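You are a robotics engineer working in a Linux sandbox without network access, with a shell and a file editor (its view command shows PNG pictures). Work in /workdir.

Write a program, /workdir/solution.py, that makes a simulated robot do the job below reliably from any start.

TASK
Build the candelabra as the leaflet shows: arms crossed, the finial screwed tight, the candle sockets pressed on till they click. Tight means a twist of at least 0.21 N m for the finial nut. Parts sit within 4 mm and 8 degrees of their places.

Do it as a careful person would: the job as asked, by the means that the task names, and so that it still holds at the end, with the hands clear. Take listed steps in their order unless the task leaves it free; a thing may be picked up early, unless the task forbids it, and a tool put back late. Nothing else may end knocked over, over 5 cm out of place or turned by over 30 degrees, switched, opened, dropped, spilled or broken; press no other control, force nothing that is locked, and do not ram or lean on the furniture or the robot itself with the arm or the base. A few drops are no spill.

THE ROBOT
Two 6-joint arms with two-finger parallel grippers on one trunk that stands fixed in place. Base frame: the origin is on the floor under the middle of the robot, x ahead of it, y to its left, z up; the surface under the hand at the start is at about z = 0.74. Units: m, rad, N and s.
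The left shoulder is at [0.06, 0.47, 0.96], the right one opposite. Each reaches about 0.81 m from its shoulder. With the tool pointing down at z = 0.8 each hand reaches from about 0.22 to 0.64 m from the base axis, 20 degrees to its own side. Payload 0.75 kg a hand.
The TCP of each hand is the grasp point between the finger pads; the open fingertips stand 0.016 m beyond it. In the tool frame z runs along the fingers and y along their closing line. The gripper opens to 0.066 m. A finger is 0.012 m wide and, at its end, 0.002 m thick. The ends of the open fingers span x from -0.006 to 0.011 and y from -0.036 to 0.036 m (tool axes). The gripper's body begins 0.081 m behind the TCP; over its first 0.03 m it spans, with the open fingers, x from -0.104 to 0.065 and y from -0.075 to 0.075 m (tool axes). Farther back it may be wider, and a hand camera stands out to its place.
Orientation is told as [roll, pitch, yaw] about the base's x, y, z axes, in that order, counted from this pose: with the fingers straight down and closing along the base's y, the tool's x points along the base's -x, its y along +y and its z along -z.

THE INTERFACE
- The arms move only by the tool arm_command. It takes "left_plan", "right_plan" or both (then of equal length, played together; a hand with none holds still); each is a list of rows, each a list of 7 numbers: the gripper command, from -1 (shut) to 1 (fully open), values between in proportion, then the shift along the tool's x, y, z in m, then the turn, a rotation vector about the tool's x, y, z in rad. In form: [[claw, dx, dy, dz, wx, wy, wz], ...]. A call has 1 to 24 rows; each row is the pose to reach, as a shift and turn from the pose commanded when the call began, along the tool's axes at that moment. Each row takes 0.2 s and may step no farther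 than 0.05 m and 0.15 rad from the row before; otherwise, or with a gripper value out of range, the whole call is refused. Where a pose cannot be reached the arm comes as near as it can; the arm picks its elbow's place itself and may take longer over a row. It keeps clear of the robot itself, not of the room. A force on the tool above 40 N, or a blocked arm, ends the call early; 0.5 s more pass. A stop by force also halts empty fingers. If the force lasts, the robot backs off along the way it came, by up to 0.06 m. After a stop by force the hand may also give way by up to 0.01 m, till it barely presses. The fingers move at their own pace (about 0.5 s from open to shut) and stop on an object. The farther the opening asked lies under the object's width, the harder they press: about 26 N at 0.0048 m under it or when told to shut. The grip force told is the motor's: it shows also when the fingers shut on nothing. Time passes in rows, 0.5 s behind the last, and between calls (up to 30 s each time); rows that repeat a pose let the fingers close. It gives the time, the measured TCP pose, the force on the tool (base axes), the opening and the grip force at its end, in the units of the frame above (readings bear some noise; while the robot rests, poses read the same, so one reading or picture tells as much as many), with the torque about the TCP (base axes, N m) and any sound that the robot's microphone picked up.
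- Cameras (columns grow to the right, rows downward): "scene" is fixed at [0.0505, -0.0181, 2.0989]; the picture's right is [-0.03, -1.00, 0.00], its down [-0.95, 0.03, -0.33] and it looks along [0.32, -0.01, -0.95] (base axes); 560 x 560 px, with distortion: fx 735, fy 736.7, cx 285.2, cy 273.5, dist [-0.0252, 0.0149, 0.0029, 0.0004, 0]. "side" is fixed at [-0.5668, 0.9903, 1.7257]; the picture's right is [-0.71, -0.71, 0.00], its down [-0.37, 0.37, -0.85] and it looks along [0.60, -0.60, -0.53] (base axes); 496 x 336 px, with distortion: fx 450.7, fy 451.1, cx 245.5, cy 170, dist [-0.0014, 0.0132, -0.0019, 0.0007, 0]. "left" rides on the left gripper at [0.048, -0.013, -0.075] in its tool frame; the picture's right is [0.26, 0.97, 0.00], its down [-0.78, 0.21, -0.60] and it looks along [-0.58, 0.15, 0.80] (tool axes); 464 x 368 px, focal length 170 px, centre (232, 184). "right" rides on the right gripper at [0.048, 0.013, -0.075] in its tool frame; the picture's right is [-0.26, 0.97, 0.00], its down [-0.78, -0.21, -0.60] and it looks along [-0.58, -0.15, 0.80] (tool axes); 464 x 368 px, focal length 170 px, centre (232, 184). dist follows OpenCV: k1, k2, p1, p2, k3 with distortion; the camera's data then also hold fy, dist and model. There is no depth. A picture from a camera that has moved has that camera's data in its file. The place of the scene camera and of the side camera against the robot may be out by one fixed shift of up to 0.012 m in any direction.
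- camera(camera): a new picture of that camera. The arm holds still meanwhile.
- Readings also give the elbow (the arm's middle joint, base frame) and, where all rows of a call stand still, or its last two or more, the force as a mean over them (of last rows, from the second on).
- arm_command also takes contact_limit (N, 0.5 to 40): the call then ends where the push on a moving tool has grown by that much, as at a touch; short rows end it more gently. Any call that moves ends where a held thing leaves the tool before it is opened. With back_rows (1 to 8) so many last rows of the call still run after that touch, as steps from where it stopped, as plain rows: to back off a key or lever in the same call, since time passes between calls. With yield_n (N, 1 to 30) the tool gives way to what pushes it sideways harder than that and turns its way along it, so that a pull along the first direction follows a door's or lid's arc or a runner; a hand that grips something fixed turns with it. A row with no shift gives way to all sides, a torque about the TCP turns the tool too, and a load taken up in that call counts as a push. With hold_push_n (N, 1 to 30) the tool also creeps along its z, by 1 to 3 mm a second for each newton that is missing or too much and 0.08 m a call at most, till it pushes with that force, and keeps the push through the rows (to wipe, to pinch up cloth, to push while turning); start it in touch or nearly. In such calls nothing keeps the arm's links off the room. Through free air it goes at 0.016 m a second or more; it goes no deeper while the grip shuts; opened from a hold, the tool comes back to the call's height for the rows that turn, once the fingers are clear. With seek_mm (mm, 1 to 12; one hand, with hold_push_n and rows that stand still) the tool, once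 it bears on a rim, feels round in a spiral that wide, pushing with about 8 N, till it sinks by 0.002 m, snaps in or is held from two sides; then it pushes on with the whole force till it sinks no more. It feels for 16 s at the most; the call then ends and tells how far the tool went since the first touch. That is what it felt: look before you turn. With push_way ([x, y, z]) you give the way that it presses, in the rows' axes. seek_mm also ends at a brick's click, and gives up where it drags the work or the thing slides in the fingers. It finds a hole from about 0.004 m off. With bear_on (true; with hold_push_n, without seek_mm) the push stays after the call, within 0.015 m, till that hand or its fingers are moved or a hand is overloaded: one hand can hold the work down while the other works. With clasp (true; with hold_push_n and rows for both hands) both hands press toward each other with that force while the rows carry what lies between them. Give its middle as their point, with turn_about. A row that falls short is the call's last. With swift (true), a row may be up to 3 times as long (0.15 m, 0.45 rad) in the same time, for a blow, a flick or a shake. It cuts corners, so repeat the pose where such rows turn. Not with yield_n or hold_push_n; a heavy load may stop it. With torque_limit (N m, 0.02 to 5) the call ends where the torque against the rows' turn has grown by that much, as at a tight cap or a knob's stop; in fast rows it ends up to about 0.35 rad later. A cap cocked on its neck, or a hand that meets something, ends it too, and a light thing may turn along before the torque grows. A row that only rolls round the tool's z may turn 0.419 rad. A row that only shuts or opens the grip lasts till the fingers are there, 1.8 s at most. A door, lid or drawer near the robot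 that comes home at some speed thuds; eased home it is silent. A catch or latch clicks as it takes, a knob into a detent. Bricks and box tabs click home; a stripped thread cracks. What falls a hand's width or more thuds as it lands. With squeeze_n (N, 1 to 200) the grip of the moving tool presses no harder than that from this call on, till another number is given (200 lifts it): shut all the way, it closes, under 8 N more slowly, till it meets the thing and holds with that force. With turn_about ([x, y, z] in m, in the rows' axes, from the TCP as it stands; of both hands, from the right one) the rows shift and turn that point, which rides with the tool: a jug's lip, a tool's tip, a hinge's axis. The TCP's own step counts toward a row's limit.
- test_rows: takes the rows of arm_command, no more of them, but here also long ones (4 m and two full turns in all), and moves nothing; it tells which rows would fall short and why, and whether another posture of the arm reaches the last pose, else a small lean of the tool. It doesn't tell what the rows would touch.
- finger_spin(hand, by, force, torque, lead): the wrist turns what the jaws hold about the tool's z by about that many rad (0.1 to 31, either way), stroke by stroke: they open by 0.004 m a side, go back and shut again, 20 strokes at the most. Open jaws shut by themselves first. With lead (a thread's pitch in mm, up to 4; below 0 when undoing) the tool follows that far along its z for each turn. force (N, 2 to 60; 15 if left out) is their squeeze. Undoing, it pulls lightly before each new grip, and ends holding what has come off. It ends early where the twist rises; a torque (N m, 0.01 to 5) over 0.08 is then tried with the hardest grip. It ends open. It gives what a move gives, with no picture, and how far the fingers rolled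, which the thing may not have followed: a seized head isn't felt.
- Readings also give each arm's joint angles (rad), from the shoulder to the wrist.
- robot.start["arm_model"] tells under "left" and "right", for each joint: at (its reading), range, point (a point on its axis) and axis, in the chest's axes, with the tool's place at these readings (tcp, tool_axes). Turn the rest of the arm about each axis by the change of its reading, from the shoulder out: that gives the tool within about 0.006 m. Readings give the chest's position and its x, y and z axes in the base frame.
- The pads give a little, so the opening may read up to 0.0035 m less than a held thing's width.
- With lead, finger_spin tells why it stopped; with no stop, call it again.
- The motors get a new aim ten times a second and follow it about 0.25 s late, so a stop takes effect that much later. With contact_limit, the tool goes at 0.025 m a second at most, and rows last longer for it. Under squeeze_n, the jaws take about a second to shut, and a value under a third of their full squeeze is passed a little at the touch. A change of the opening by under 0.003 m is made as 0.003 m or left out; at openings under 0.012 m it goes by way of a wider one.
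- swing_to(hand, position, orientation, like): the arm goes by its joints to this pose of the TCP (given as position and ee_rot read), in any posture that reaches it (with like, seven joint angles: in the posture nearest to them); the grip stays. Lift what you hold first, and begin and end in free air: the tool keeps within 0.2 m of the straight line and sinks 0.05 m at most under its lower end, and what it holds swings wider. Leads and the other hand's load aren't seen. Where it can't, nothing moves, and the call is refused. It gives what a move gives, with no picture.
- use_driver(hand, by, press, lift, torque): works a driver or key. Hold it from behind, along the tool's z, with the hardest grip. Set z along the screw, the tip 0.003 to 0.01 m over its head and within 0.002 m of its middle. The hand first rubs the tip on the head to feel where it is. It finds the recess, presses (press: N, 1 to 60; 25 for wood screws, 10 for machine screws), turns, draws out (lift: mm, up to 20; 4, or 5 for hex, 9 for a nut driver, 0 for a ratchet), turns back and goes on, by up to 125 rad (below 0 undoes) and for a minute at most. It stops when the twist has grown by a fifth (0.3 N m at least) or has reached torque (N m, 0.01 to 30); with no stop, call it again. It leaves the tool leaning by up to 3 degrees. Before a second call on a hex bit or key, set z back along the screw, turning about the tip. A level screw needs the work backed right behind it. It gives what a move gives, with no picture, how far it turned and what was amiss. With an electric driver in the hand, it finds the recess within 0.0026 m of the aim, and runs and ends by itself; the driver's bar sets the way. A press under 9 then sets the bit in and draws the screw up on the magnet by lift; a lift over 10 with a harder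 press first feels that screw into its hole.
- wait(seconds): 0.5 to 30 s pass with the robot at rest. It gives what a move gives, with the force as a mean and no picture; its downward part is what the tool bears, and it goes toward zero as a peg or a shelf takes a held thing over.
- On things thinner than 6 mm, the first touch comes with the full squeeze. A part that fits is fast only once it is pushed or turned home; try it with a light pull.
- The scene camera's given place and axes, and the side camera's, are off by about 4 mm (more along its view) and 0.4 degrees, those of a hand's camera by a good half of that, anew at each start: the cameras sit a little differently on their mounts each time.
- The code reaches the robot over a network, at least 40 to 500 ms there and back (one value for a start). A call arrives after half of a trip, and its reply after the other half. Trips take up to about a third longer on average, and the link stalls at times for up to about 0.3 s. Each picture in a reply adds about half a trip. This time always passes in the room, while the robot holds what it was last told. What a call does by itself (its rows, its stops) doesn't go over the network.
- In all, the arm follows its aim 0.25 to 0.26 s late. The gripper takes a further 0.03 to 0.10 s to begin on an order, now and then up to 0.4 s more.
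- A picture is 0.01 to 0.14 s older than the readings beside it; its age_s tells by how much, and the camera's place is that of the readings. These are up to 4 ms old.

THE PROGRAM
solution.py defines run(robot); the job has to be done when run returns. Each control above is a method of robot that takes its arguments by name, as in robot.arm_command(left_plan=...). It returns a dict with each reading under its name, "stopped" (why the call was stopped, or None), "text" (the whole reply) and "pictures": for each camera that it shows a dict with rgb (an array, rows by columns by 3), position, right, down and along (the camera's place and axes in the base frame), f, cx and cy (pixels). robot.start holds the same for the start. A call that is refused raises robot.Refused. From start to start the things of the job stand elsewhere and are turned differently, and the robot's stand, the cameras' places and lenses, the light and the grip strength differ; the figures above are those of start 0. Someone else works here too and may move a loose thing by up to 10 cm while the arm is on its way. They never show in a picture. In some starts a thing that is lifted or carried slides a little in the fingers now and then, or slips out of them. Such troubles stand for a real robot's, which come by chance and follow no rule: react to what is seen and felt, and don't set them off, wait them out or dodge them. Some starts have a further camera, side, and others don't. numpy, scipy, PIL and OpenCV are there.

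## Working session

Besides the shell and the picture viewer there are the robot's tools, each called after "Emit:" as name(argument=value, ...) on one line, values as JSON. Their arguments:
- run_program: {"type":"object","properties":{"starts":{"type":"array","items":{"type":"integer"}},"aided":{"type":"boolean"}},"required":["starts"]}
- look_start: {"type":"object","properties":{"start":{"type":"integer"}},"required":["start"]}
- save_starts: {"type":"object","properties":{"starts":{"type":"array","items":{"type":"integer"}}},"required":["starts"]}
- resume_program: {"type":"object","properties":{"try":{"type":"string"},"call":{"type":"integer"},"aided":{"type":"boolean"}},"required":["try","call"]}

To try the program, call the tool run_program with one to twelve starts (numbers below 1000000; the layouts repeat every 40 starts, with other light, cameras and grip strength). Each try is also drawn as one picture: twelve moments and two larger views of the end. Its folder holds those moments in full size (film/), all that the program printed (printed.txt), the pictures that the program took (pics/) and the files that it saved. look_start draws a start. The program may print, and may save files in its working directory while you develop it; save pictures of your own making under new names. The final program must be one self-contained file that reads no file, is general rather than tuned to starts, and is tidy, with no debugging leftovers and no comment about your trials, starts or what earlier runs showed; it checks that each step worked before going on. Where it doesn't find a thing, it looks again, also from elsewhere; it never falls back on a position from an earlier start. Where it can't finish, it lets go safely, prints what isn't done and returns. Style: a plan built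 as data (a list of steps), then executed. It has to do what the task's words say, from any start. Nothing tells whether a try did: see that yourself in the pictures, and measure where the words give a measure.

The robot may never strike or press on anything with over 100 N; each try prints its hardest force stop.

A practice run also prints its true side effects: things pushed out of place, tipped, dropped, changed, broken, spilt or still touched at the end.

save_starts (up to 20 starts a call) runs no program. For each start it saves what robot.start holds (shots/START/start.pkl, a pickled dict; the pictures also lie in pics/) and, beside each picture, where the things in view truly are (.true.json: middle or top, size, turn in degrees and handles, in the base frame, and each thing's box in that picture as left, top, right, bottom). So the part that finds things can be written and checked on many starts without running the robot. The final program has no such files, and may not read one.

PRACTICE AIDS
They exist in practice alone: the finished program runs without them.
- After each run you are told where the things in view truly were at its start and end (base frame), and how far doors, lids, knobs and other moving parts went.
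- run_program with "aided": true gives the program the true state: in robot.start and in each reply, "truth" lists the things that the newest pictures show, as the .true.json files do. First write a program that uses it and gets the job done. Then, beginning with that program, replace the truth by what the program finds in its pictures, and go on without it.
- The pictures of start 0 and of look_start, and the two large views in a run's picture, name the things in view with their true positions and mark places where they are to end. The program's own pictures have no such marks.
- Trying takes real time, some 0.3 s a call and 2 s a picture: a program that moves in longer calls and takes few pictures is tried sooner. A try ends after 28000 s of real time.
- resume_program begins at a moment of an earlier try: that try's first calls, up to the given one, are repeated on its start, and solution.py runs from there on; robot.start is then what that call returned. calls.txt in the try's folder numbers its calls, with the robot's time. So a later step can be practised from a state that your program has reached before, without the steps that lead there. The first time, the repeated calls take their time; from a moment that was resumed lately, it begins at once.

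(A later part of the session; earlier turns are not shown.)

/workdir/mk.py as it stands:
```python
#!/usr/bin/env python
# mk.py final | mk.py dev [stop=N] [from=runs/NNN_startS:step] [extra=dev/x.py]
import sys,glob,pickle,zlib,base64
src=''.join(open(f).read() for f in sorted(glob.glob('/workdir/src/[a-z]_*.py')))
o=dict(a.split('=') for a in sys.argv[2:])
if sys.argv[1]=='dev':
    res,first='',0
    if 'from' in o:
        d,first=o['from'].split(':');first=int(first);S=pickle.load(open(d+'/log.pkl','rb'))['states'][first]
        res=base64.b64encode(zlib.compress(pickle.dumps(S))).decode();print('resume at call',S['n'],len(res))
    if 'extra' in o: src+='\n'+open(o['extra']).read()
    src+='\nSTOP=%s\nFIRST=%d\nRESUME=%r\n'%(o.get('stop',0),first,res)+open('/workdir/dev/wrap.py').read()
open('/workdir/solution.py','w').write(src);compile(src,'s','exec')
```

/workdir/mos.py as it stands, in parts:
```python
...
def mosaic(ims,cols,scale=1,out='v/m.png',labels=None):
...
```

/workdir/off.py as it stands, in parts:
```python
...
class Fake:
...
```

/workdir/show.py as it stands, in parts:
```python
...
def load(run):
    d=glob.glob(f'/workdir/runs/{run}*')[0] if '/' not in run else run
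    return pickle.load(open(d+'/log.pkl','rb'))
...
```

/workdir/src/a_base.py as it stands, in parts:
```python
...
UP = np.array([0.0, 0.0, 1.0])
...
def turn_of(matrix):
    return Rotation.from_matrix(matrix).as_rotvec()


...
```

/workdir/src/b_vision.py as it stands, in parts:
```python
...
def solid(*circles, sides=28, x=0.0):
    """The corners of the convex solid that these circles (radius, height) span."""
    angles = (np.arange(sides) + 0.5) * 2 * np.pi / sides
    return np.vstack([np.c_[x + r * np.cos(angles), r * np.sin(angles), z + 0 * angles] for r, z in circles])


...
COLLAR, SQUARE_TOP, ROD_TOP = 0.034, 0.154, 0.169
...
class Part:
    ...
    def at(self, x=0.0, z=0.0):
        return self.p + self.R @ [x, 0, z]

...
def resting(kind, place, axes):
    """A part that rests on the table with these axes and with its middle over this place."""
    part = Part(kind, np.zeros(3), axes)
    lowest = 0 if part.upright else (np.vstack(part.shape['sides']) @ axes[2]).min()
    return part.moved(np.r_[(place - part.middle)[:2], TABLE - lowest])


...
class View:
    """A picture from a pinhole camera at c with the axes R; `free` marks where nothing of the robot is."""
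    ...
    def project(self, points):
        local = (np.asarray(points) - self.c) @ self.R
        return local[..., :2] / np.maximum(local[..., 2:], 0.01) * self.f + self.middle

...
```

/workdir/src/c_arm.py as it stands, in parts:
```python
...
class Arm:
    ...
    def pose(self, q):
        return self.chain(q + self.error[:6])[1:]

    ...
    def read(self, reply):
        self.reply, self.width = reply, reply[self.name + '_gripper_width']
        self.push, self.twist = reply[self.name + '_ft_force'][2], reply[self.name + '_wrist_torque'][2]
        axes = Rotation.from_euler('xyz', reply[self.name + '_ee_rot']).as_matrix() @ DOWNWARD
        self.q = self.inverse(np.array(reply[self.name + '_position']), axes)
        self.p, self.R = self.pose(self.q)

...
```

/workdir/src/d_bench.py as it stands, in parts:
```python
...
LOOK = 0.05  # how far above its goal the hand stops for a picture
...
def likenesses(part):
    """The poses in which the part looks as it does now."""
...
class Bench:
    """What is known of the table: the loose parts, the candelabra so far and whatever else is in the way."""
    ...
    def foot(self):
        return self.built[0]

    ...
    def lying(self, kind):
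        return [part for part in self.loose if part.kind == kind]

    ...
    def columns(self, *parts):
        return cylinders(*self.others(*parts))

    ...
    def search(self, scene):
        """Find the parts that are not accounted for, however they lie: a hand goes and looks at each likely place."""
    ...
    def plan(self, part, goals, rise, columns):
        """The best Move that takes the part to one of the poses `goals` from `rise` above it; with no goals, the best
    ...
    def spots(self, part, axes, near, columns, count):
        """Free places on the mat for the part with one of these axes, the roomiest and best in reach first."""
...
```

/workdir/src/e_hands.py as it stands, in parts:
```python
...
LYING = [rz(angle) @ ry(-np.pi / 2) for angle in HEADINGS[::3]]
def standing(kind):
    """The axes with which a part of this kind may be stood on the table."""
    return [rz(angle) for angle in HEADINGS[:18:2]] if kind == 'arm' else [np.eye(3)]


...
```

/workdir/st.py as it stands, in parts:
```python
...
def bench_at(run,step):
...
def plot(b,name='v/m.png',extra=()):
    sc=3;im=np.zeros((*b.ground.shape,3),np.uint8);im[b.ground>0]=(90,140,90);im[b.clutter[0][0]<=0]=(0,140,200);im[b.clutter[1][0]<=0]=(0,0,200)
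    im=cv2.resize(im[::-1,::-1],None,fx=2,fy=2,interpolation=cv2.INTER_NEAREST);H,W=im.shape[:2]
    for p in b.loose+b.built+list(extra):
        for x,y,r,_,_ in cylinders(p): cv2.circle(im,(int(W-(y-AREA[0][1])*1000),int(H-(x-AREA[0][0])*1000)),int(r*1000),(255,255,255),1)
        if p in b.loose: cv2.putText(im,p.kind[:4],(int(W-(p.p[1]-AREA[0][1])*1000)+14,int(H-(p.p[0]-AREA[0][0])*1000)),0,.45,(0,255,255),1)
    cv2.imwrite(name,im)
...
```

```bash
cd /workdir; grep -n "" runs/053_start10/printed_full.txt | sed -n '/step 8/,$p' | cut -c1-200 | head -70; echo; grep -B8 -A6 "Could not" runs/053_start13/printed_full.txt | cut -c1-220
```

```text
74:[253 400s] == step 8 start the finial on its thread real 254
75:[253 400s]   pick finial [0.291  0.3884] left cost 3.17 lean 0.32 -> [0.353  0.34   0.7543]
76:[255 406s]    fit 73 confirm finial sup 0.85 d [ 0.8 -0.8  0. ] [-0.   0.   1.1]
77:[262 412s]    fit 74 gauge finial sup 0.86 d [ 0.3 -0.6  0.5] [-0.4 -0.8  0. ]
78:[262 412s]   held [22.1 -0.5 12.5] w 0.0274 gf 31.3
79:[264 414s]    fit 75 gauge finial sup 0.84 d [ 0.1 -0.3 -0.2] [-0.  -0.4  0. ]
80:[271 420s]    fit 76 confirm finial sup 0.63 d [-0.3  6.8  0. ] [-0.  -0.  -3.4]
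81:[271 420s]    fit 77 identify finial 1 views sup 0.81 [0.3787 0.3437 0.7543] tilt 90 yaw -1
82:[271 420s]   pick finial [0.3565 0.3452] left cost 3.07 lean 0.00 -> [0.353  0.34   0.7543]
83:[273 424s]    fit 78 confirm finial sup 0.67 d [ 1.8 -0.5  0. ] [-0.  -0.   1.4]
84:[273 424s]    fit 79 identify finial 1 views sup 0.69 [0.3802 0.3438 0.7543] tilt 90 yaw -1
85:[280 431s]    fit 80 gauge finial sup 0.92 d [-0.9 -0.  -0.5] [-0.  -0.6  0. ]
86:[280 431s]   held [24.1 -0.2  6.4] w 0.0267 gf 31.1
87:[282 432s]    fit 81 gauge finial sup 0.93 d [ 0.1 -0.2 -0.4] [ 0.  -0.5  0. ]
88:[287 437s]    fit 82 confirm finial sup 0.67 d [-4.9  3.7  0. ] [ 0.  -0.  -7.9]
89:[287 437s]    fit 83 identify finial 1 views sup 0.64 [0.3734 0.3384 0.7543] tilt 90 yaw -8
90:[287 437s]   pick finial [0.3514 0.3414] left cost 3.08 lean 0.00 -> [0.353  0.34   0.7543]
91:[289 440s]    fit 84 confirm finial sup 0.65 d [ 2.2 -3.3  0. ] [-0.   0.   7.5]
92:[289 440s]    fit 85 identify finial 1 views sup 0.65 [0.3822 0.3325 0.7543] tilt 90 yaw 138
93:[295 446s]    fit 86 gauge finial sup 0.55 d [ 1.8 -0.3 -1.3] [-0.  -1.1  0. ]
94:[295 446s]    fit 87 gauge finial sup 0.89 d [ 1.  -0.1 -8.3] [ -0.1 -15.2   0.1]
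95:[295 446s]   held [22.2 -0.2 12.5] w 0.0267 gf 30.1
96:[297 447s]    fit 88 gauge finial sup 0.85 d [ 0.2  0.1 -1.2] [-0. -1.  0.]
97:[303 453s]    fit 89 confirm finial sup 0.66 d [-5.8 -0.9  0. ] [-0.   0.   1.3]
98:[303 453s]    fit 90 identify finial 1 views sup 0.69 [0.3673 0.3397 0.7543] tilt 90 yaw 7
99:[303 453s]   pick finial [0.3465 0.3393] left cost 3.09 lean 0.00 -> [0.353  0.34   0.7543]
100:[305 456s]    fit 91 confirm finial sup 0.62 d [0.8 1.4 0. ] [-0.   0.  -2.5]
101:[305 456s]    fit 92 identify finial 1 views sup 0.77 [0.3675 0.3396 0.7543] tilt 90 yaw 10
102:[310 461s]    fit 93 gauge finial sup 0.52 d [ 2.1 -0.5 -1.1] [-0.  -0.3  0. ]
103:[310 461s]    fit 94 gauge finial sup 0.92 d [ 1.  -0.2 -7.7] [ -0.3 -14.6   0. ]
104:[310 461s]   held [24.4 -0.  13.2] w 0.0267 gf 31.1
105:[312 462s]    fit 95 gauge finial sup 0.83 d [ 0.1  0.1 -0.3] [ 0.  -0.2  0. ]
106:[318 468s]    fit 96 confirm finial sup 0.67 d [-5.2 -0.5  0. ] [ 0.  -0.   1.4]
107:[318 468s]    fit 97 identify finial 1 views sup 0.69 [0.3714 0.34   0.762 ] tilt 0 yaw 0
108:[318 468s]   pick finial [0.3471 0.34  ] left cost 3.09 lean 0.00 -> [0.353  0.34   0.7543]
109:[320 471s]    fit 98 confirm finial sup 0.66 d [-1.3  0.7  0. ] [ 0.   0.  -0.7]
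110:[320 471s]    fit 99 identify finial 1 views sup 0.67 [0.3677 0.341  0.7543] tilt 90 yaw 0
111:[329 480s]    fit 100 gauge finial sup 0.54 d [ 4.7  0.3 -0.6] [ 0.  -1.3  0. ]
112:[329 480s]    fit 101 gauge finial sup 0.94 d [ 4.6  0.1 -9.7] [  0.3 -17.7   0.1]
113:[329 480s]   held [19.1  0.  15.9] w 0.0267 gf 31.0
114:[331 481s]    fit 102 gauge finial sup 0.93 d [-0.1  0.  -0. ] [-0.  -0.3  0. ]
115:[336 486s]    fit 103 confirm finial sup 0.70 d [-6.7 -0.1  0. ] [0.  0.  0.9]
116:[336 486s]    fit 104 identify finial 1 views sup 0.72 [0.3728 0.3392 0.7543] tilt 90 yaw 1
117:[336 486s]   pick finial [0.3508 0.3388] left cost 3.08 lean 0.00 -> [0.353  0.34   0.7543]
118:[338 489s]    fit 105 confirm finial sup 0.67 d [-0.8  1.5  0. ] [-0.  -0.  -2.9]
119:[338 489s]    fit 106 identify finial 1 views sup 0.67 [0.3721 0.3399 0.7543] tilt 90 yaw -9
120:[346 498s]    fit 107 gauge finial sup 0.70 d [ 1.3 -0.5  0.9] [-0.  -0.8  0. ]
121:[346 498s]   held [22.7 -0.5  3.8] w 0.0267 gf 30.7
122:[348 499s]    fit 108 gauge finial sup 0.74 d [-0.2 -0.2 -0.6] [-0.  -1.4  0. ]
123:[354 504s]    fit 109 confirm finial sup 0.61 d [-0.8 -5.5  0. ] [ 0.  -0.  13.9]
124:[354 504s]    fit 110 identify finial 1 views sup 0.68 [0.3749 0.3389 0.7543] tilt 90 yaw 164
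125:[354 504s]   pick finial [0.3559 0.332 ] left cost 3.05 lean 0.00 -> [0.353  0.325  0.7543]
126:[356 508s]    fit 111 confirm finial sup 0.61 d [0.8 3.1 0. ] [ 0.   0.  -5.6]
127:[356 508s]    fit 112 identify finial 1 views sup 0.65 [0.3708 0.3436 0.7543] tilt 90 yaw 158
128:[364 516s]    fit 113 gauge finial sup 0.51 d [2.2 0.4 0.3] [-0.  0. -0.]
129:[364 516s]    fit 114 gauge finial sup 0.63 d [ 0.6  0.1 -3.8] [  2.1 -14.4   0. ]
130:[364 516s]   held [24.9  0.  10.2] w 0.0271 gf 31.2
131:[366 517s]    fit 115 gauge finial sup 0.76 d [-0.5 -0.9 -0.1] [ 0.   3.1 -0. ]
132:[374 525s]    fit 116 confirm finial sup 0.78 d [-0.5  2.7  0. ] [-0.   0.  -5.2]
133:[374 525s]   pick finial [0.3544 0.3271] left cost 3.06 lean 0.00 -> [0.3409 0.299  0.7543]
134:[376 528s]    fit 117 confirm finial sup 0.70 d [1.7 0.2 0. ] [-0.  -0.  -0.8]
135:[376 528s]    fit 118 identify finial 1 views sup 0.84 [0.3765 0.3248 0.7543] tilt 90 yaw -3
136:[382 534s]    fit 119 gauge finial sup 0.68 d [-1.8 -0.   0.2] [ 0.1  0.8 -0. ]
137:[382 534s]    fit 120 gauge finial sup 0.72 d [ 0.3 -0.1 -4.8] [-0.3 -2.8  0. ]
138:[382 534s]   held [27.3 -0.2  5.9] w 0.0267 gf 31.0
139:[384 536s]    fit 121 gauge finial sup 0.68 d [ 2.1  1.  -2.6] [-0.1  0.2 -0. ]
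140:[384 536s]    fit 122 gauge finial sup 0.93 d [  3.9   2.9 -14.4] [  7.7 -13.4   0.1]
141:[390 542s]    fit 123 confirm finial sup 0.78 d [2.  0.7 0. ] [-0.   0.   2.1]
142:[390 542s] Could not start the finial on its thread: the finial cannot be brought to its place.
143:[397 551s]    fit 124 find_foot foot sup 0.83 d [ 0.3 -0.8  0. ] [0. 0. 0.]

[53 87s] == step 1 bring the foot within reach of both hands real 82
[53 87s]   pick arm [0.328  0.0274] left cost 0.00 lean 0.00 -> [0.36 0.31 0.74]
[56 103s]    fit 4 confirm arm sup 0.90 d [-0.1 -0.   0. ] [ 0.   0.  -0.3]
[65 112s]    fit 5 gauge arm sup 0.68 d [ 0.3  0.8 -0.7] [ 0.9 -0.9  0. ]
[65 112s]    fit 6 gauge arm sup 0.80 d [ 1.   2.  -2.6] [ 1.8 -1.8 -0. ]
[65 112s]   held [-0.4  0.6 19.7] w 0.0282 gf 31.0
[68 119s]    fit 7 gauge arm sup 0.97 d [-0.6 -0.4 -0.7] [-0.1  0.3  0.1]
[73 124s]    fit 8 confirm arm sup 0.95 d [2.1 1.4 0. ] [0. 0. 0.]
[94 163s] Could not bring the foot within reach of both hands: the left arm cannot go straight there.
[102 177s]    fit 11 find_foot foot sup 0.49 d [2.1 1.5 0. ] [0. 0. 0.]
[102 177s]    fit 20 gone socket sup 0.61 d [-0.3  0.3  0. ] [0. 0. 0.]
[102 177s]    fit 22 gone socket sup 0.61 d [-0.2  0.1  0. ] [0. 0. 0.]
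[102 177s]    fit 24 gone socket sup 0.61 d [-0.1  0.3  0. ] [0. 0. 0.]
[102 177s]   scan [('foot', 315, 30, 0.64), ('rack', 622, -281, 0.33), ('arm', 501, 226, 0.8), ('purp', 312, 194, 0.94), ('purp', 579, 92, 0.84), ('pink', 632, 340, 0.85), ('fini', 531, 286, 0.83, 'lying'), ('spac', 323,
[102 177s] == step 1 bring the foot within reach of both hands real 130
--
[755 1171s] == step 23 put in candle 2 real 664
[755 1171s]   pick candle [ 0.6213 -0.3071] right cost 0.60 lean 0.60 -> [0.4055 0.0579 0.9018]
[757 1177s]    fit 284 confirm candle sup 0.85 d [-2.   4.2  0. ] [0. 0. 0.]
[767 1186s]    fit 285 gauge candle sup 0.76 d [ 0.9  0.9 -1.5] [ 1.3 -0.5  0. ]
[767 1186s]   held [35.7 -0.7 61.9] w 0.0185 gf 31.3
[769 1190s]    fit 286 gauge candle sup 0.95 d [0.1 0.1 0.9] [-0.1  0.1 -0. ]
[769 1190s]    fit 290 locate pin sup 0.90 d [ 0. -0.  0.] [0. 0. 0.]
[774 1199s]    sink from [0.4061 0.0582 0.9187] to [0.4062 0.0589 0.9117] want 0.9096 F [-2.9, -4.8, 4.0]
[775 1200s] Could not put in candle 2: the candle sticks on the way down.
[781 1210s]    fit 291 gauge candle sup 0.64 d [ 1.8  4.  -1.5] [ 1.3 -0.5 -0. ]
[781 1210s]    fit 292 gauge candle sup 0.94 d [4.  9.5 5.5] [ 8.  -2.9 -0. ]
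[786 1215s]    fit 293 confirm candle sup 0.79 d [-1.2 -1.5  0. ] [0. 0. 0.]
[790 1223s]    fit 294 find_foot foot sup 0.61 d [-0.8  0.4  0. ] [0. 0. 0.]
[790 1223s]    fit 295 gone rack sup 0.56 d [-0.4 -0.4  0. ] [ 0.   0.  -0.2]
[790 1223s]   scan [('foot', 315, 33, 0.64), ('rack', 622, -281, 0.33), ('cand', 622, -255, 0.0), ('cand', 623, -203, 0.0), ('cand', 436, -244, 0.0)]
```

```bash
cd /workdir && ./mk.py final && cat > t.py <<'E'
exec(open('/workdir/st.py').read())
b=bench_at('053_start10',8)
plot(b)
part=b.lying('finial')[0];print(part.p,part.R[:,2],b.foot.p)
goals=likenesses(Part('finial', b.foot.at(0, ROD_TOP)));cols=b.columns(part)
for p in (part,resting('finial',np.array([.375,.34,.74]),LYING[0]),resting('finial',np.array([.375,.34,.74]),LYING[6])):
  print('from',p.p,p.R[:,2])
  for arm in b.arms:
    for spot in b.spots(p,standing('finial'),arm,np.vstack([cols,b.reserved]),8):
        m=b.plan(p,likenesses(spot),LOOK,cols);o=b.plan(spot,goals,.04,cols)
        print(arm.name,spot.p[:2],'%.2f'%m.cost,m.arm and m.arm.name,'onward %.2f'%o.cost,o.arm and o.arm.name)
E
timeout 500 python t.py; python show.py 053_start13 calls 74 96 | cut -c1-200;  python show.py 053_start14 calls 84 94 | cut -c1-200
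```

```text
[0.291  0.3884 0.7543] [ 0.9101 -0.4143  0.    ] [0.38   0.0082 0.7406]
from [0.291  0.3884 0.7543] [ 0.9101 -0.4143  0.    ]
left [0.375 0.34 ] 1.01 left onward inf None
left [0.39  0.385] 1.01 left onward inf None
left [0.36  0.295] 1.00 left onward inf None
left [0.42  0.355] 0.99 left onward inf None
left [0.405 0.31 ] 0.99 left onward inf None
left [0.36 0.25] 0.99 left onward inf None
left [0.45  0.385] 1.01 left onward inf None
left [0.405 0.265] 1.01 left onward inf None
right [ 0.24 -0.08] inf None onward inf None
right [ 0.24 -0.17] inf None onward inf None
right [ 0.36 -0.17] inf None onward inf None
right [ 0.24  -0.125] inf None onward inf None
right [ 0.54 -0.32] inf None onward inf None
right [ 0.375 -0.335] inf None onward inf None
right [ 0.525 -0.275] inf None onward inf None
right [ 0.54  -0.455] inf None onward inf None
from [0.353  0.34   0.7543] [1. 0. 0.]
left [0.375 0.34 ] 1.01 left onward inf None
left [0.36  0.295] 1.01 left onward inf None
left [0.39  0.385] 1.01 left onward inf None
left [0.405 0.31 ] 1.00 left onward inf None
left [0.42  0.355] 1.00 left onward inf None
left [0.39  0.265] 1.01 left onward inf None
left [0.45  0.325] 1.03 left onward inf None
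left [0.435 0.28 ] 1.03 left onward inf None
right [ 0.24 -0.08] inf None onward inf None
right [ 0.36 -0.17] inf None onward inf None
right [ 0.24 -0.17] inf None onward inf None
right [ 0.24  -0.125] inf None onward inf None
right [ 0.54 -0.32] inf None onward inf None
right [ 0.375 -0.335] inf None onward inf None
right [ 0.525 -0.275] inf None onward inf None
right [ 0.54  -0.455] inf None onward inf None
from [0.397  0.34   0.7543] [-1.  0.  0.]
left [0.39 0.34] 4.13 left onward inf None
left [0.42 0.31] 4.14 left onward inf None
left [0.42 0.37] 4.12 left onward inf None
left [0.36 0.31] 4.14 left onward inf None
left [0.45 0.34] 4.15 left onward inf None
left [0.39 0.28] 4.13 left onward inf None
left [0.45 0.28] 4.17 left onward inf None
left [0.465 0.385] 4.16 left onward inf None
right [ 0.24 -0.08] inf None onward inf None
right [ 0.36 -0.17] inf None onward inf None
right [ 0.24 -0.17] inf None onward inf None
right [ 0.24  -0.125] inf None onward inf None
right [ 0.54 -0.32] inf None onward inf None
right [ 0.375 -0.335] inf None onward inf None
right [ 0.525 -0.275] inf None onward inf None
right [ 0.54  -0.455] inf None onward inf None
75 l follow [ 0.36   -0.0149  0.9252] hd -4.4 lag [ 1  5 22 -7 -7  2] F [-0.7, 3.6, 0.3] M [-0.07, 0.08, -0.05] w 0.0502 0.1
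77 l follow [ 0.4474 -0.0194  0.8415] hd -3.9 lag [-1  6 17 -9  7  0] F [-1.8, 4.5, 1.4] M [0.07, 0.06, 0.1] w 0.0502 0.2
78 l grip [ 0.4484 -0.0199  0.8419] hd -4.4 lag [ 0  5 20 -1 -1  0] F [-1.7, 1.7, 1.4] M [0.05, 0.04, 0.11] w 0.0342 0.0
79 l follow [ 0.4868 -0.0232  0.8008] hd -4.0 lag [-2  8 14 -3  5 -1] F [-3.1, 4.5, 0.7] M [0.04, -0.02, 0.03] w 0.0342 0.1
80 l grip [ 0.4868 -0.0232  0.8006] hd -3.8 lag [-1  8 15 -6  4 -4] F [-6.0, 7.3, 3.3] M [0.09, -0.15, 0.1] w 0.008 30.6
81 l grip [ 0.4868 -0.0232  0.8007] hd -3.7 lag [-1  8 14 -7  5 -6] F [0.7, -0.4, 0.1] M [0.02, 0.03, 0.09] w 0.034 0.0
82 l follow [ 0.4865 -0.0189  0.794 ] hd -29.9 lag [ 0 40  4 -6  1  5] F [2.7, -2.7, -2.8] M [-0.03, -0.07, -0.04] w 0.034 0.1
83 l settle [ 0.4882 -0.0226  0.8045] hd -29.9 lag [ 3 38 18 -1  1 -1] F [0.1, -0.4, -2.3] M [0.03, 0.02, 0.02] w 0.034 0.1
84 l settle [ 0.4872 -0.0239  0.804 ] hd -30.3 lag [ 3  4 14 -7  1  9] F [-2.9, 2.8, 1.0] M [0.0, -0.02, -0.02] w 0.034 0.0
85 l settle [ 0.4869 -0.0231  0.8014] hd -30.2 lag [ 2  7  0 -6 -3  8] F [-0.3, -0.1, 1.0] M [-0.06, -0.04, -0.03] w 0.034 0.1
86 l grip [ 0.4867 -0.0223  0.8006] hd -30.1 lag [ 2  6  4  1 -3  1] F [0.1, -0.2, 4.0] M [-0.01, 0.08, 0.05] w 0.0106 31.2
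87 l follow [0.417  0.0151 0.8003] hd -4.8 lag [41 35 -7  6 -7 12] F [9.8, -7.0, -4.7] M [-0.1, -0.06, -0.15] w 0.0079 30.8
88 l drag [0.3117 0.0299 0.8001] hd 16.2 lag [33 33  0 -3 -5  4] F [6.4, -1.9, -8.2] M [-0.19, -0.1, -0.09] w 0.0078 31.9
89 l drag [0.3118 0.0296 0.8001] hd 16.2 lag [ 0 17  9  0  1  1] F [1.3, 1.5, -4.3] M [-0.01, -0.19, -0.14] w 0.0078 31.1
90 l grip [0.3118 0.0297 0.8001] hd 16.2 lag [ 0 17 10  0 -1 -2] F [0.5, -1.2, -0.4] M [0.02, 0.01, 0.06] w 0.0338 0.1
91 l follow [0.3115 0.0267 0.8004] hd 41.7 lag [ -3   4  19  -3 -10   1] F [-1.8, 4.9, 1.0] M [-0.1, -0.02, -0.08] w 0.0338 0.1
92 l settle [0.3119 0.0274 0.8022] hd 42.2 lag [ -2   8   7 -10  -1   1] F [-2.3, 5.0, 1.5] M [-0.08, 0.03, -0.03] w 0.0338 0.2
93 l grip [0.3123 0.0273 0.8023] hd 42.0 lag [-2  8  9 -7 -4  1] F [-0.2, 0.2, 2.8] M [-0.03, 0.14, -0.02] w 0.0104 30.8
94 l grip [0.3124 0.0275 0.8025] hd 42.0 lag [-3  7 10 -5 -4 -1] F [0.9, 0.5, 1.0] M [0.04, 0.05, 0.06] w 0.0404 0.0
96 l grip [0.3125 0.0275 0.8023] hd 42.0 lag [-2  9  9 -5 -3  2] F [-0.6, 3.6, 1.1] M [-0.09, -0.01, -0.04] w 0.0514 0.0
84 l follow [0.3426 0.089  0.8034] hd -169.8 lag [65  3 14 18 11  3] F [-2.1, 15.0, 7.9] M [-0.04, -0.1, -0.01] w 0.0104 21.9
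85 l drag [0.305  0.0239 0.8033] hd -181.3 lag [86  2  6 24  9 -8] F [2.3, 13.9, 8.4] M [0.04, -0.22, 0.08] w 0.0079 22.7
86 l drag [0.3051 0.0243 0.8028] hd -181.4 lag [-1 19  7  3  3  0] F [-6.7, 6.8, -0.1] M [-0.15, 0.05, 0.08] w 0.0079 21.8
87 l grip [0.3048 0.0248 0.8017] hd -181.4 lag [ 1 18 15  1 -1  3] F [2.6, -3.5, -0.3] M [0.04, 0.05, -0.01] w 0.0339 0.0
88 l follow [0.3057 0.0269 0.7968] hd -157.1 lag [-3 41 -5  7  4  1] F [2.2, -2.6, -1.1] M [0.03, 0.01, -0.07] w 0.0339 0.1
89 l settle [0.3063 0.0264 0.7996] hd -156.9 lag [-2 43 -3  9 -3  0] F [3.6, -3.1, -1.9] M [0.0, -0.03, 0.04] w 0.0339 0.1
90 l settle [0.3053 0.0274 0.8013] hd -157.2 lag [-2 43 -4 10  2  0] F [1.5, -2.0, -2.9] M [-0.01, -0.07, 0.01] w 0.0339 0.0
91 l grip [0.3054 0.0259 0.8021] hd -157.1 lag [-2 43 -4  2 -2  5] F [1.6, -3.0, -0.9] M [-0.05, 0.01, 0.0] w 0.0095 22.4
92 l grip [0.3053 0.0259 0.8022] hd -157.3 lag [-2 44 -6  3  1  8] F [-0.8, 1.3, 1.1] M [0.01, 0.0, -0.05] w 0.0405 0.1
94 l grip [0.3049 0.0262 0.803 ] hd -157.4 lag [-2 43 -6  3  4  8] F [-2.5, 2.2, 0.3] M [-0.02, -0.05, 0.09] w 0.0515 0.1
```

View /workdir/v/m.png

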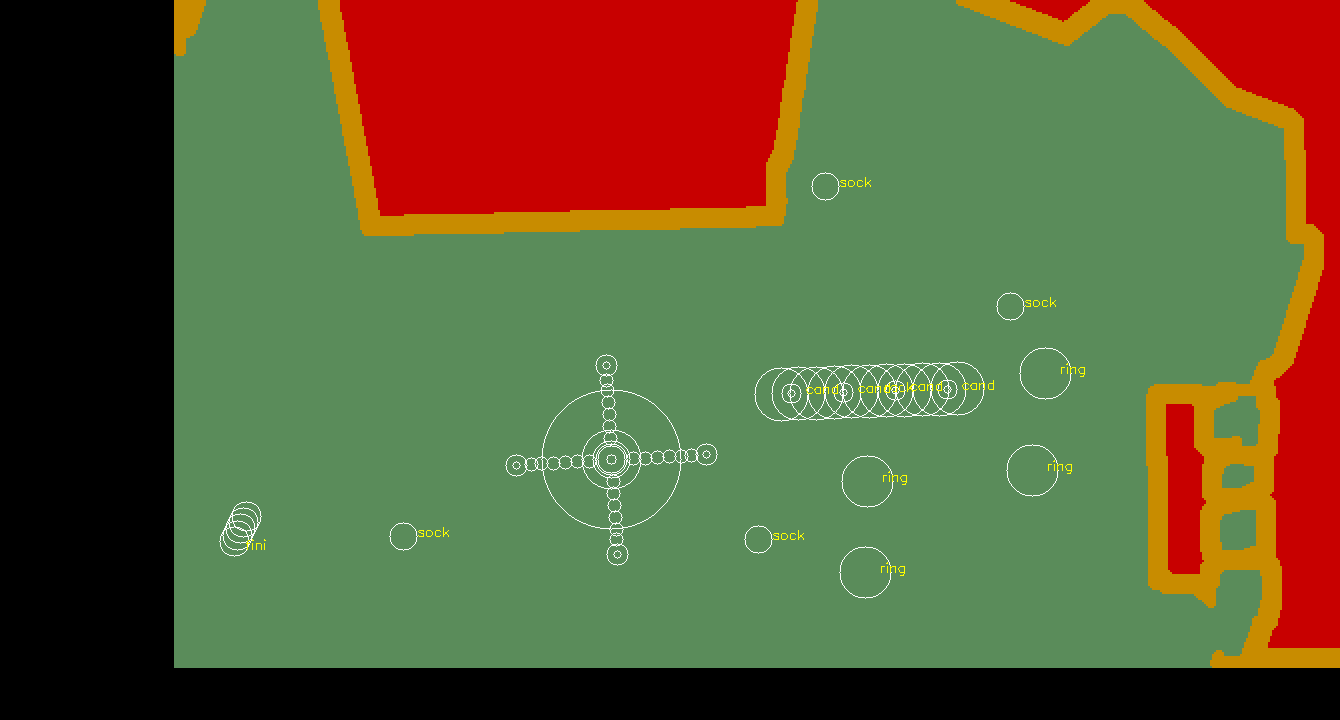

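```bash
cd /workdir && cat > an4.py <<'E'
import re,sys,glob,collections,numpy as np
out=collections.defaultdict(list)
for f in sorted(sum((glob.glob('runs/%s_start*/printed_full.txt'%r) for r in sys.argv[1:]),[])):
    step=None;seq=[]
    def flush():
        if seq: out[kind].append((f[5:16],list(seq)))
    for l in open(f):
        m=re.search(r'== step (\d+) (.*) real',l)
        if m:
            flush();seq=[];t=m.group(2)
            kind='press' if 'press' in t else 'screw' if 'screw' in t else next((k for k in('bead','spacer','arm','finial','ring','socket','candle') if k in t),'x')
        m=re.search(r'sink from \[(.*?)\] to \[(.*?)\] want (\S+) F \[(.*)\]',l)
        if m: seq.append((round((float(m.group(2).split()[2])-float(m.group(3)))*1e3,1),float(m.group(4).split(',')[2])))
    flush()
for k,v in out.items():
    if k in('press','screw'):continue
    print(k,len(v),'taps',collections.Counter(len(s) for _,s in v))
    last=[s[-1 if k!='arm' else -2] for _,s in v]
    print('  accepted (dz,F):',' '.join('%.1f/%.0f'%x for x in sorted(last)[::-1][:12]))
    print('  rejected:',' '.join('%.1f/%.0f'%x for x in sorted(x for _,s in v for x in s[:-1 if k!='arm' else -2])[:14]))
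E
python an4.py 046 053
```

```text
bead 48 taps Counter({1: 48})
  accepted (dz,F): 1.9/1 1.2/1 0.4/1 0.3/0 0.2/1 0.0/1 -0.1/0 -0.1/0 -0.4/0 -0.4/-0 -0.6/0 -0.6/-0
  rejected: 
spacer 16 taps Counter({1: 16})
  accepted (dz,F): 0.9/1 0.3/0 -0.4/1 -0.6/0 -0.7/1 -1.4/1 -1.5/-1 -1.7/1 -1.7/-0 -1.8/1 -1.9/1 -2.2/1
  rejected: 
arm 32 taps Counter({2: 32})
  accepted (dz,F): 0.5/0 0.0/1 -0.1/0 -0.6/-0 -0.7/1 -0.7/0 -0.7/-0 -0.8/-0 -0.8/-1 -1.1/1 -1.2/0 -1.2/-2
  rejected: 
finial 15 taps Counter({1: 14, 2: 1})
  accepted (dz,F): 3.0/3 2.6/2 1.9/-0 1.5/4 1.4/5 1.3/4 0.4/0 0.2/3 0.2/1 0.0/1 -0.6/3 -0.9/6
  rejected: 3.5/8
ring 57 taps Counter({1: 55, 2: 2})
  accepted (dz,F): 2.9/-0 2.6/3 2.0/1 1.8/2 1.8/0 1.3/-0 1.2/0 1.1/1 0.9/1 0.7/1 0.7/1 0.5/1
  rejected: 3.1/1 3.4/1
socket 49 taps Counter({1: 29, 3: 13, 6: 4, 10: 1, 23: 1, 4: 1})
  accepted (dz,F): 3.0/4 2.8/3 2.8/2 2.5/6 2.4/6 2.3/-0 2.0/4 1.9/3 1.8/-0 1.8/-0 1.5/2 1.3/1
  rejected: 3.1/6 3.3/8 3.4/2 3.4/3 3.5/3 3.6/6 3.6/6 3.7/3 3.8/4 3.9/4 3.9/6 4.0/3 4.0/4 4.1/3
candle 45 taps Counter({1: 37, 2: 7, 3: 1})
  accepted (dz,F): 3.0/2 3.0/2 3.0/1 2.7/2 2.4/1 2.2/1 2.1/4 1.8/-0 1.7/-0 1.6/1 1.5/0 1.3/2
  rejected: 3.1/3 3.2/2 3.6/2 3.6/6 3.7/6 3.9/4 4.3/4 4.4/2 5.7/7
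```

```bash
cd /workdir && cat >> an4.py <<'E'
for k in ('socket','candle'):
  for n,s in out[k]:
    if len(s)>1: print(k,n,' '.join('%.1f/%.0f'%x for x in s))
E
python an4.py 053 | sed -n '/^socket 053/,$p'
```

```text
socket 053_start11 3.8/4 4.0/4 3.4/3 3.1/6 3.7/3 2.3/-0
socket 053_start12 4.2/7 4.2/7 -0.4/2
socket 053_start12 4.8/6 4.3/5 0.8/0
socket 053_start12 5.0/8 4.8/9 3.3/8 2.5/6
socket 053_start13 3.5/3 4.0/3 3.4/2 4.1/3 4.3/3 2.0/4
socket 053_start14 5.2/7 4.6/6 4.4/6 5.5/7 5.5/6 3.0/4
socket 053_start15 5.4/5 5.4/6 -1.2/2
socket 053_start15 5.0/6 4.9/5 -1.5/0
socket 053_start15 6.6/9 6.6/9 1.2/1
socket 053_start15 5.5/6 5.4/7 0.3/-1
socket 053_start4/ 4.8/4 4.8/5 -1.7/-1
socket 053_start4/ 4.6/5 6.2/7 -0.9/2
candle 053_start13 3.2/2 -3.2/2
candle 053_start14 3.9/4 2.2/1
candle 053_start15 3.1/3 0.5/1
candle 053_start15 5.7/7 -0.2/-2
candle 053_start3/ 3.6/2 -2.0/-1
candle 053_start4/ 3.6/6 3.7/6 1.3/2
```

```bash
cd /workdir && cat > an5.py <<'E'
exec(open('/workdir/st.py').read())
import glob,os
rows=collections.defaultdict(list)
for d in sorted(glob.glob('runs/%s_start*'%sys.argv[1])):
    D=load(os.path.basename(d));prev=None
    for i,f in enumerate(D['fits']):
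        v=D['views'][f['view']]
        if v['h']=='scene':continue
        k,p0,R0=f['before'][0];_,p1,R1=f['after'][0]
        ahead=-v['R'][:,2]*0+v['R'][:,2];
        b=Bench(Fake(0)) if prev is None else b;prev=1
        a=b.arms[v['h']=='right'];a.error=v['error'];p,R=a.pose(v['q'])
        ah=np.cross(R[:,1],UP);F=np.array([ah,R[:,1],UP])
        rows[(k,f['by'],v['by'],len(f['before'])>1)].append(np.r_[F@(p1-p0)*1e3,np.degrees(F@turn_of(R1@R0.T)),f['support']])
for k,r in sorted(rows.items()):
    if k[0] in sys.argv[2].split(',') and len(r)>5: r=np.array(r);print(k,len(r),'med',np.median(r,0).round(2),'sd',r.std(0).round(1))
E
python an5.py 053 socket,candle,ring,pin; grep -n "step 14" -A22 runs/053_start15/printed_full.txt | cut -c1-170
```

```text
('candle', 'check', 'check', False) 28 med [-0.28  0.07 -0.32  0.    0.    0.    0.86] sd [0.4 0.2 0.5 0.  0.  0.  0.1]
('candle', 'confirm', 'pick_up', False) 29 med [ 1.43 -0.04  0.    0.    0.    0.    0.87] sd [2.  1.3 0.  0.  0.  0.  0.1]
('candle', 'gauge', 'offer', False) 32 med [ 0.14  0.02  0.16  0.   -0.27  0.    0.86] sd [1.3 0.3 1.3 0.  1.1 0.  0.1]
('candle', 'gauge', 'pick_up', False) 32 med [ 0.4  -0.08  0.83  0.   -0.05  0.    0.87] sd [1.6 0.4 1.6 0.  1.7 0.  0.1]
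('pin', 'locate', 'check', True) 112 med [ 0.03 -0.01  0.    0.    0.    0.    0.85] sd [0.3 0.4 0.  0.  0.  0.  0.1]
('pin', 'locate', 'offer', False) 28 med [-0.02  0.02  0.    0.    0.    0.    0.8 ] sd [0.3 0.2 0.  0.  0.  0.  0.1]
('pin', 'locate', 'offer', True) 61 med [ 0.03 -0.    0.    0.    0.    0.    0.86] sd [0.2 0.1 0.  0.  0.  0.  0.1]
('ring', 'check', 'check', False) 28 med [-0.06  0.02  0.27  0.    0.    0.    0.92] sd [0.2 0.1 0.5 0.  0.  0.  0.1]
('ring', 'confirm', 'pick_up', False) 36 med [ 0.96 -0.01  0.    0.    0.    0.    0.97] sd [1.1 0.8 0.  0.  0.  0.  0.1]
('ring', 'confirm', 'put_down', False) 8 med [-0.1  -0.19  0.    0.    0.    0.    0.98] sd [0.5 0.2 0.  0.  0.  0.  0. ]
('ring', 'gauge', 'offer', False) 28 med [-0.05 -0.01 -0.03 -0.    0.03 -0.    0.88] sd [0.3 0.1 0.3 0.  0.3 0.  0.1]
('ring', 'gauge', 'pick_up', False) 36 med [ 0.08  0.02  0.39 -0.   -0.14  0.    0.95] sd [0.6 0.3 0.7 0.  0.4 0.  0.1]
('ring', 'gauge', 'put_down', False) 8 med [-0.17  0.01  0.12 -0.    0.17  0.    0.97] sd [0.4 0.  0.2 0.  0.2 0.  0.1]
('socket', 'check', 'check', False) 56 med [-0.3  -0.02  0.03  0.    0.    0.    0.87] sd [0.2 0.3 0.3 0.  0.  0.  0.1]
('socket', 'confirm', 'pick_up', False) 32 med [0.21 0.1  0.   0.   0.   0.   0.9 ] sd [1.2 0.9 0.  0.  0.  0.  0.1]
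('socket', 'gauge', 'offer', False) 36 med [ 0.    0.06 -0.06 -0.    0.28  0.    0.82] sd [1.1 0.2 0.9 0.  2.2 0.  0.1]
('socket', 'gauge', 'pick_up', False) 36 med [-0.45  0.08 -0.6  -0.    0.51  0.    0.86] sd [1.5 0.2 0.8 0.  2.5 0.  0.2]
146:[507 760s] == step 14 put on socket 1 real 472
147-[507 760s]   pick socket [ 0.3335 -0.3482] right cost 1.21 lean 0.30 -> [0.3132 0.0926 0.8846]
148-[509 766s]    fit 172 confirm socket sup 0.90 d [ 1.8 -0.1  0. ] [0. 0. 0.]
149-[518 774s]    fit 173 gauge socket sup 0.76 d [-0.2  2.  -1.2] [ 1.4 -0.3  0. ]
150-[518 774s]   held [ 9.6 -0.4 30.7] w 0.0262 gf 32.5
151-[521 781s]    fit 174 gauge socket sup 0.81 d [-0.4  1.4  0. ] [-0.  0. -0.]
152-[521 781s]    fit 178 locate pin sup 0.90 d [0.1 0.1 0. ] [0. 0. 0.]
153-[525 787s]    sink from [0.3127 0.093  0.8963] to [0.3126 0.0933 0.8915] want 0.8861 F [-1.8, -3.5, 4.8]
154-[531 796s]    sink from [0.3127 0.0944 0.8946] to [0.3123 0.0937 0.8915] want 0.8861 F [-2.5, -3.4, 6.5]
155-[537 805s]    sink from [0.3118 0.0914 0.8958] to [0.3115 0.0901 0.8849] want 0.8861 F [0.8, 0.9, 1.9]
156-[541 809s]    fit 182 locate pin sup 0.82 d [ 0.  -0.2  0. ] [0. 0. 0.]
157-[541 809s]    fit 183 check socket sup 0.75 d [ 0.  -0.6 -0.4] [0. 0. 0.]
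158-[541 809s] == step 15 press socket 1 until it clicks real 499
159-[547 827s]    fit 187 locate pin sup 0.86 d [-0.4 -0.   0. ] [0. 0. 0.]
160-[547 827s]    fit 188 check socket sup 0.94 d [ 0.4 -0.   0.1] [0. 0. 0.]
161-[551 833s]    sink from [0.3131 0.093  0.9235] to [0.3126 0.0935 0.9167] want 0.9161 F [-0.8, 2.2, 0.2]
162-[557 839s]   ! arm_command ['heard: snap']
163-[559 841s] == step 16 put on socket 2 real 513
164-[559 841s]   pick socket [ 0.2595 -0.3332] right cost 1.24 lean 0.45 -> [0.4211 0.0189 0.9271]
165-[565 859s]    fit 189 confirm socket sup 0.97 d [ 0.8 -1.5  0. ] [0. 0. 0.]
166-[571 865s]    fit 190 gauge socket sup 0.75 d [ 0.5 -0.6 -0.9] [0.1 0.2 0. ]
167-[571 865s]   held [11.3  0.4 30. ] w 0.0268 gf 32.8
168-[573 869s]    fit 191 gauge socket sup 0.79 d [-0.2  0.3 -0.4] [-0.2  0.2 -0. ]
```

```bash
cd /workdir && cat mf.py; python mf.py 110 053_start15:172 053_start15:173 053_start15:174 053_start15:183 053_start15:189 053_start15:190 053_start15:191 053_start15:188
```

```text
# mf.py SIZE run:fit run:fit ...
exec(open('/workdir/show.py').read().split("if __name__")[0])
size=int(sys.argv[1]);sc=max(1,260//size);cache={};ims=[]
for a in sys.argv[2:]:
    r,i=a.split(':')
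    if r not in cache: cache={r:load(r)}
    ims.append(fitpic(cache[r],int(i),size,sc))
mosaic(ims,min(len(ims),1600//(size*sc)),labels=[a[-9:] for a in sys.argv[2:]])
```

View /workdir/v/m.png

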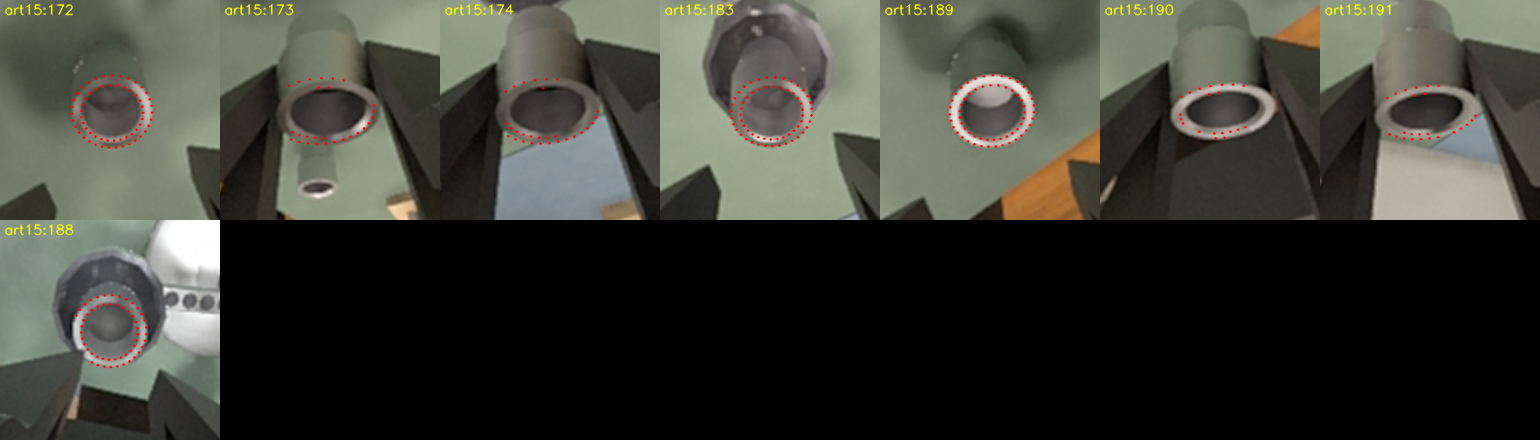

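```bash
cd /workdir && cat > t2.py <<'E'
exec(open('/workdir/st.py').read())
import glob,os
def pic(D,i,sc=5,size=100):
    f=D['fits'][i];v=D['views'][f['view']];w=View(dict(v['pic'],rgb=v['rgb']));w.c,w.R=v['c'],v['R']
    part=Part(*f['after'][0]);c=w.project(part.at(0,.02));x0,y0=(c-size/2).astype(int)
    im=cv2.getRectSubPix(v['rgb'],(size,size),(x0+(size-1)/2,y0+(size-1)/2));im=cv2.resize(im[...,::-1],None,fx=sc,fy=sc,interpolation=cv2.INTER_CUBIC)
    im=np.uint8(np.clip((im-20.)*1.5,0,255))
    for r,z,col in ((.014,.035,(0,0,255)),(.014,.015,(0,255,255)),(.011,0,(255,0,0))):
        for q in w.project(part.p+solid((r,z),sides=24)@part.R.T): cv2.circle(im,tuple(np.int32((q-[x0,y0]+.5)*sc)),1,col,-1)
    return im
ims=[]
for r in ('053_start15','053_start12','053_start3'):
    D=load(r);ids=[i for i,f in enumerate(D['fits']) if f['after'][0][0]=='socket' and f['by']=='gauge' and D['views'][f['view']]['by']=='offer']
    ims+=[pic(D,i,4) for i in ids[:4]]
mosaic(ims,4)
E
python t2.py
```

```text
(no output)
```

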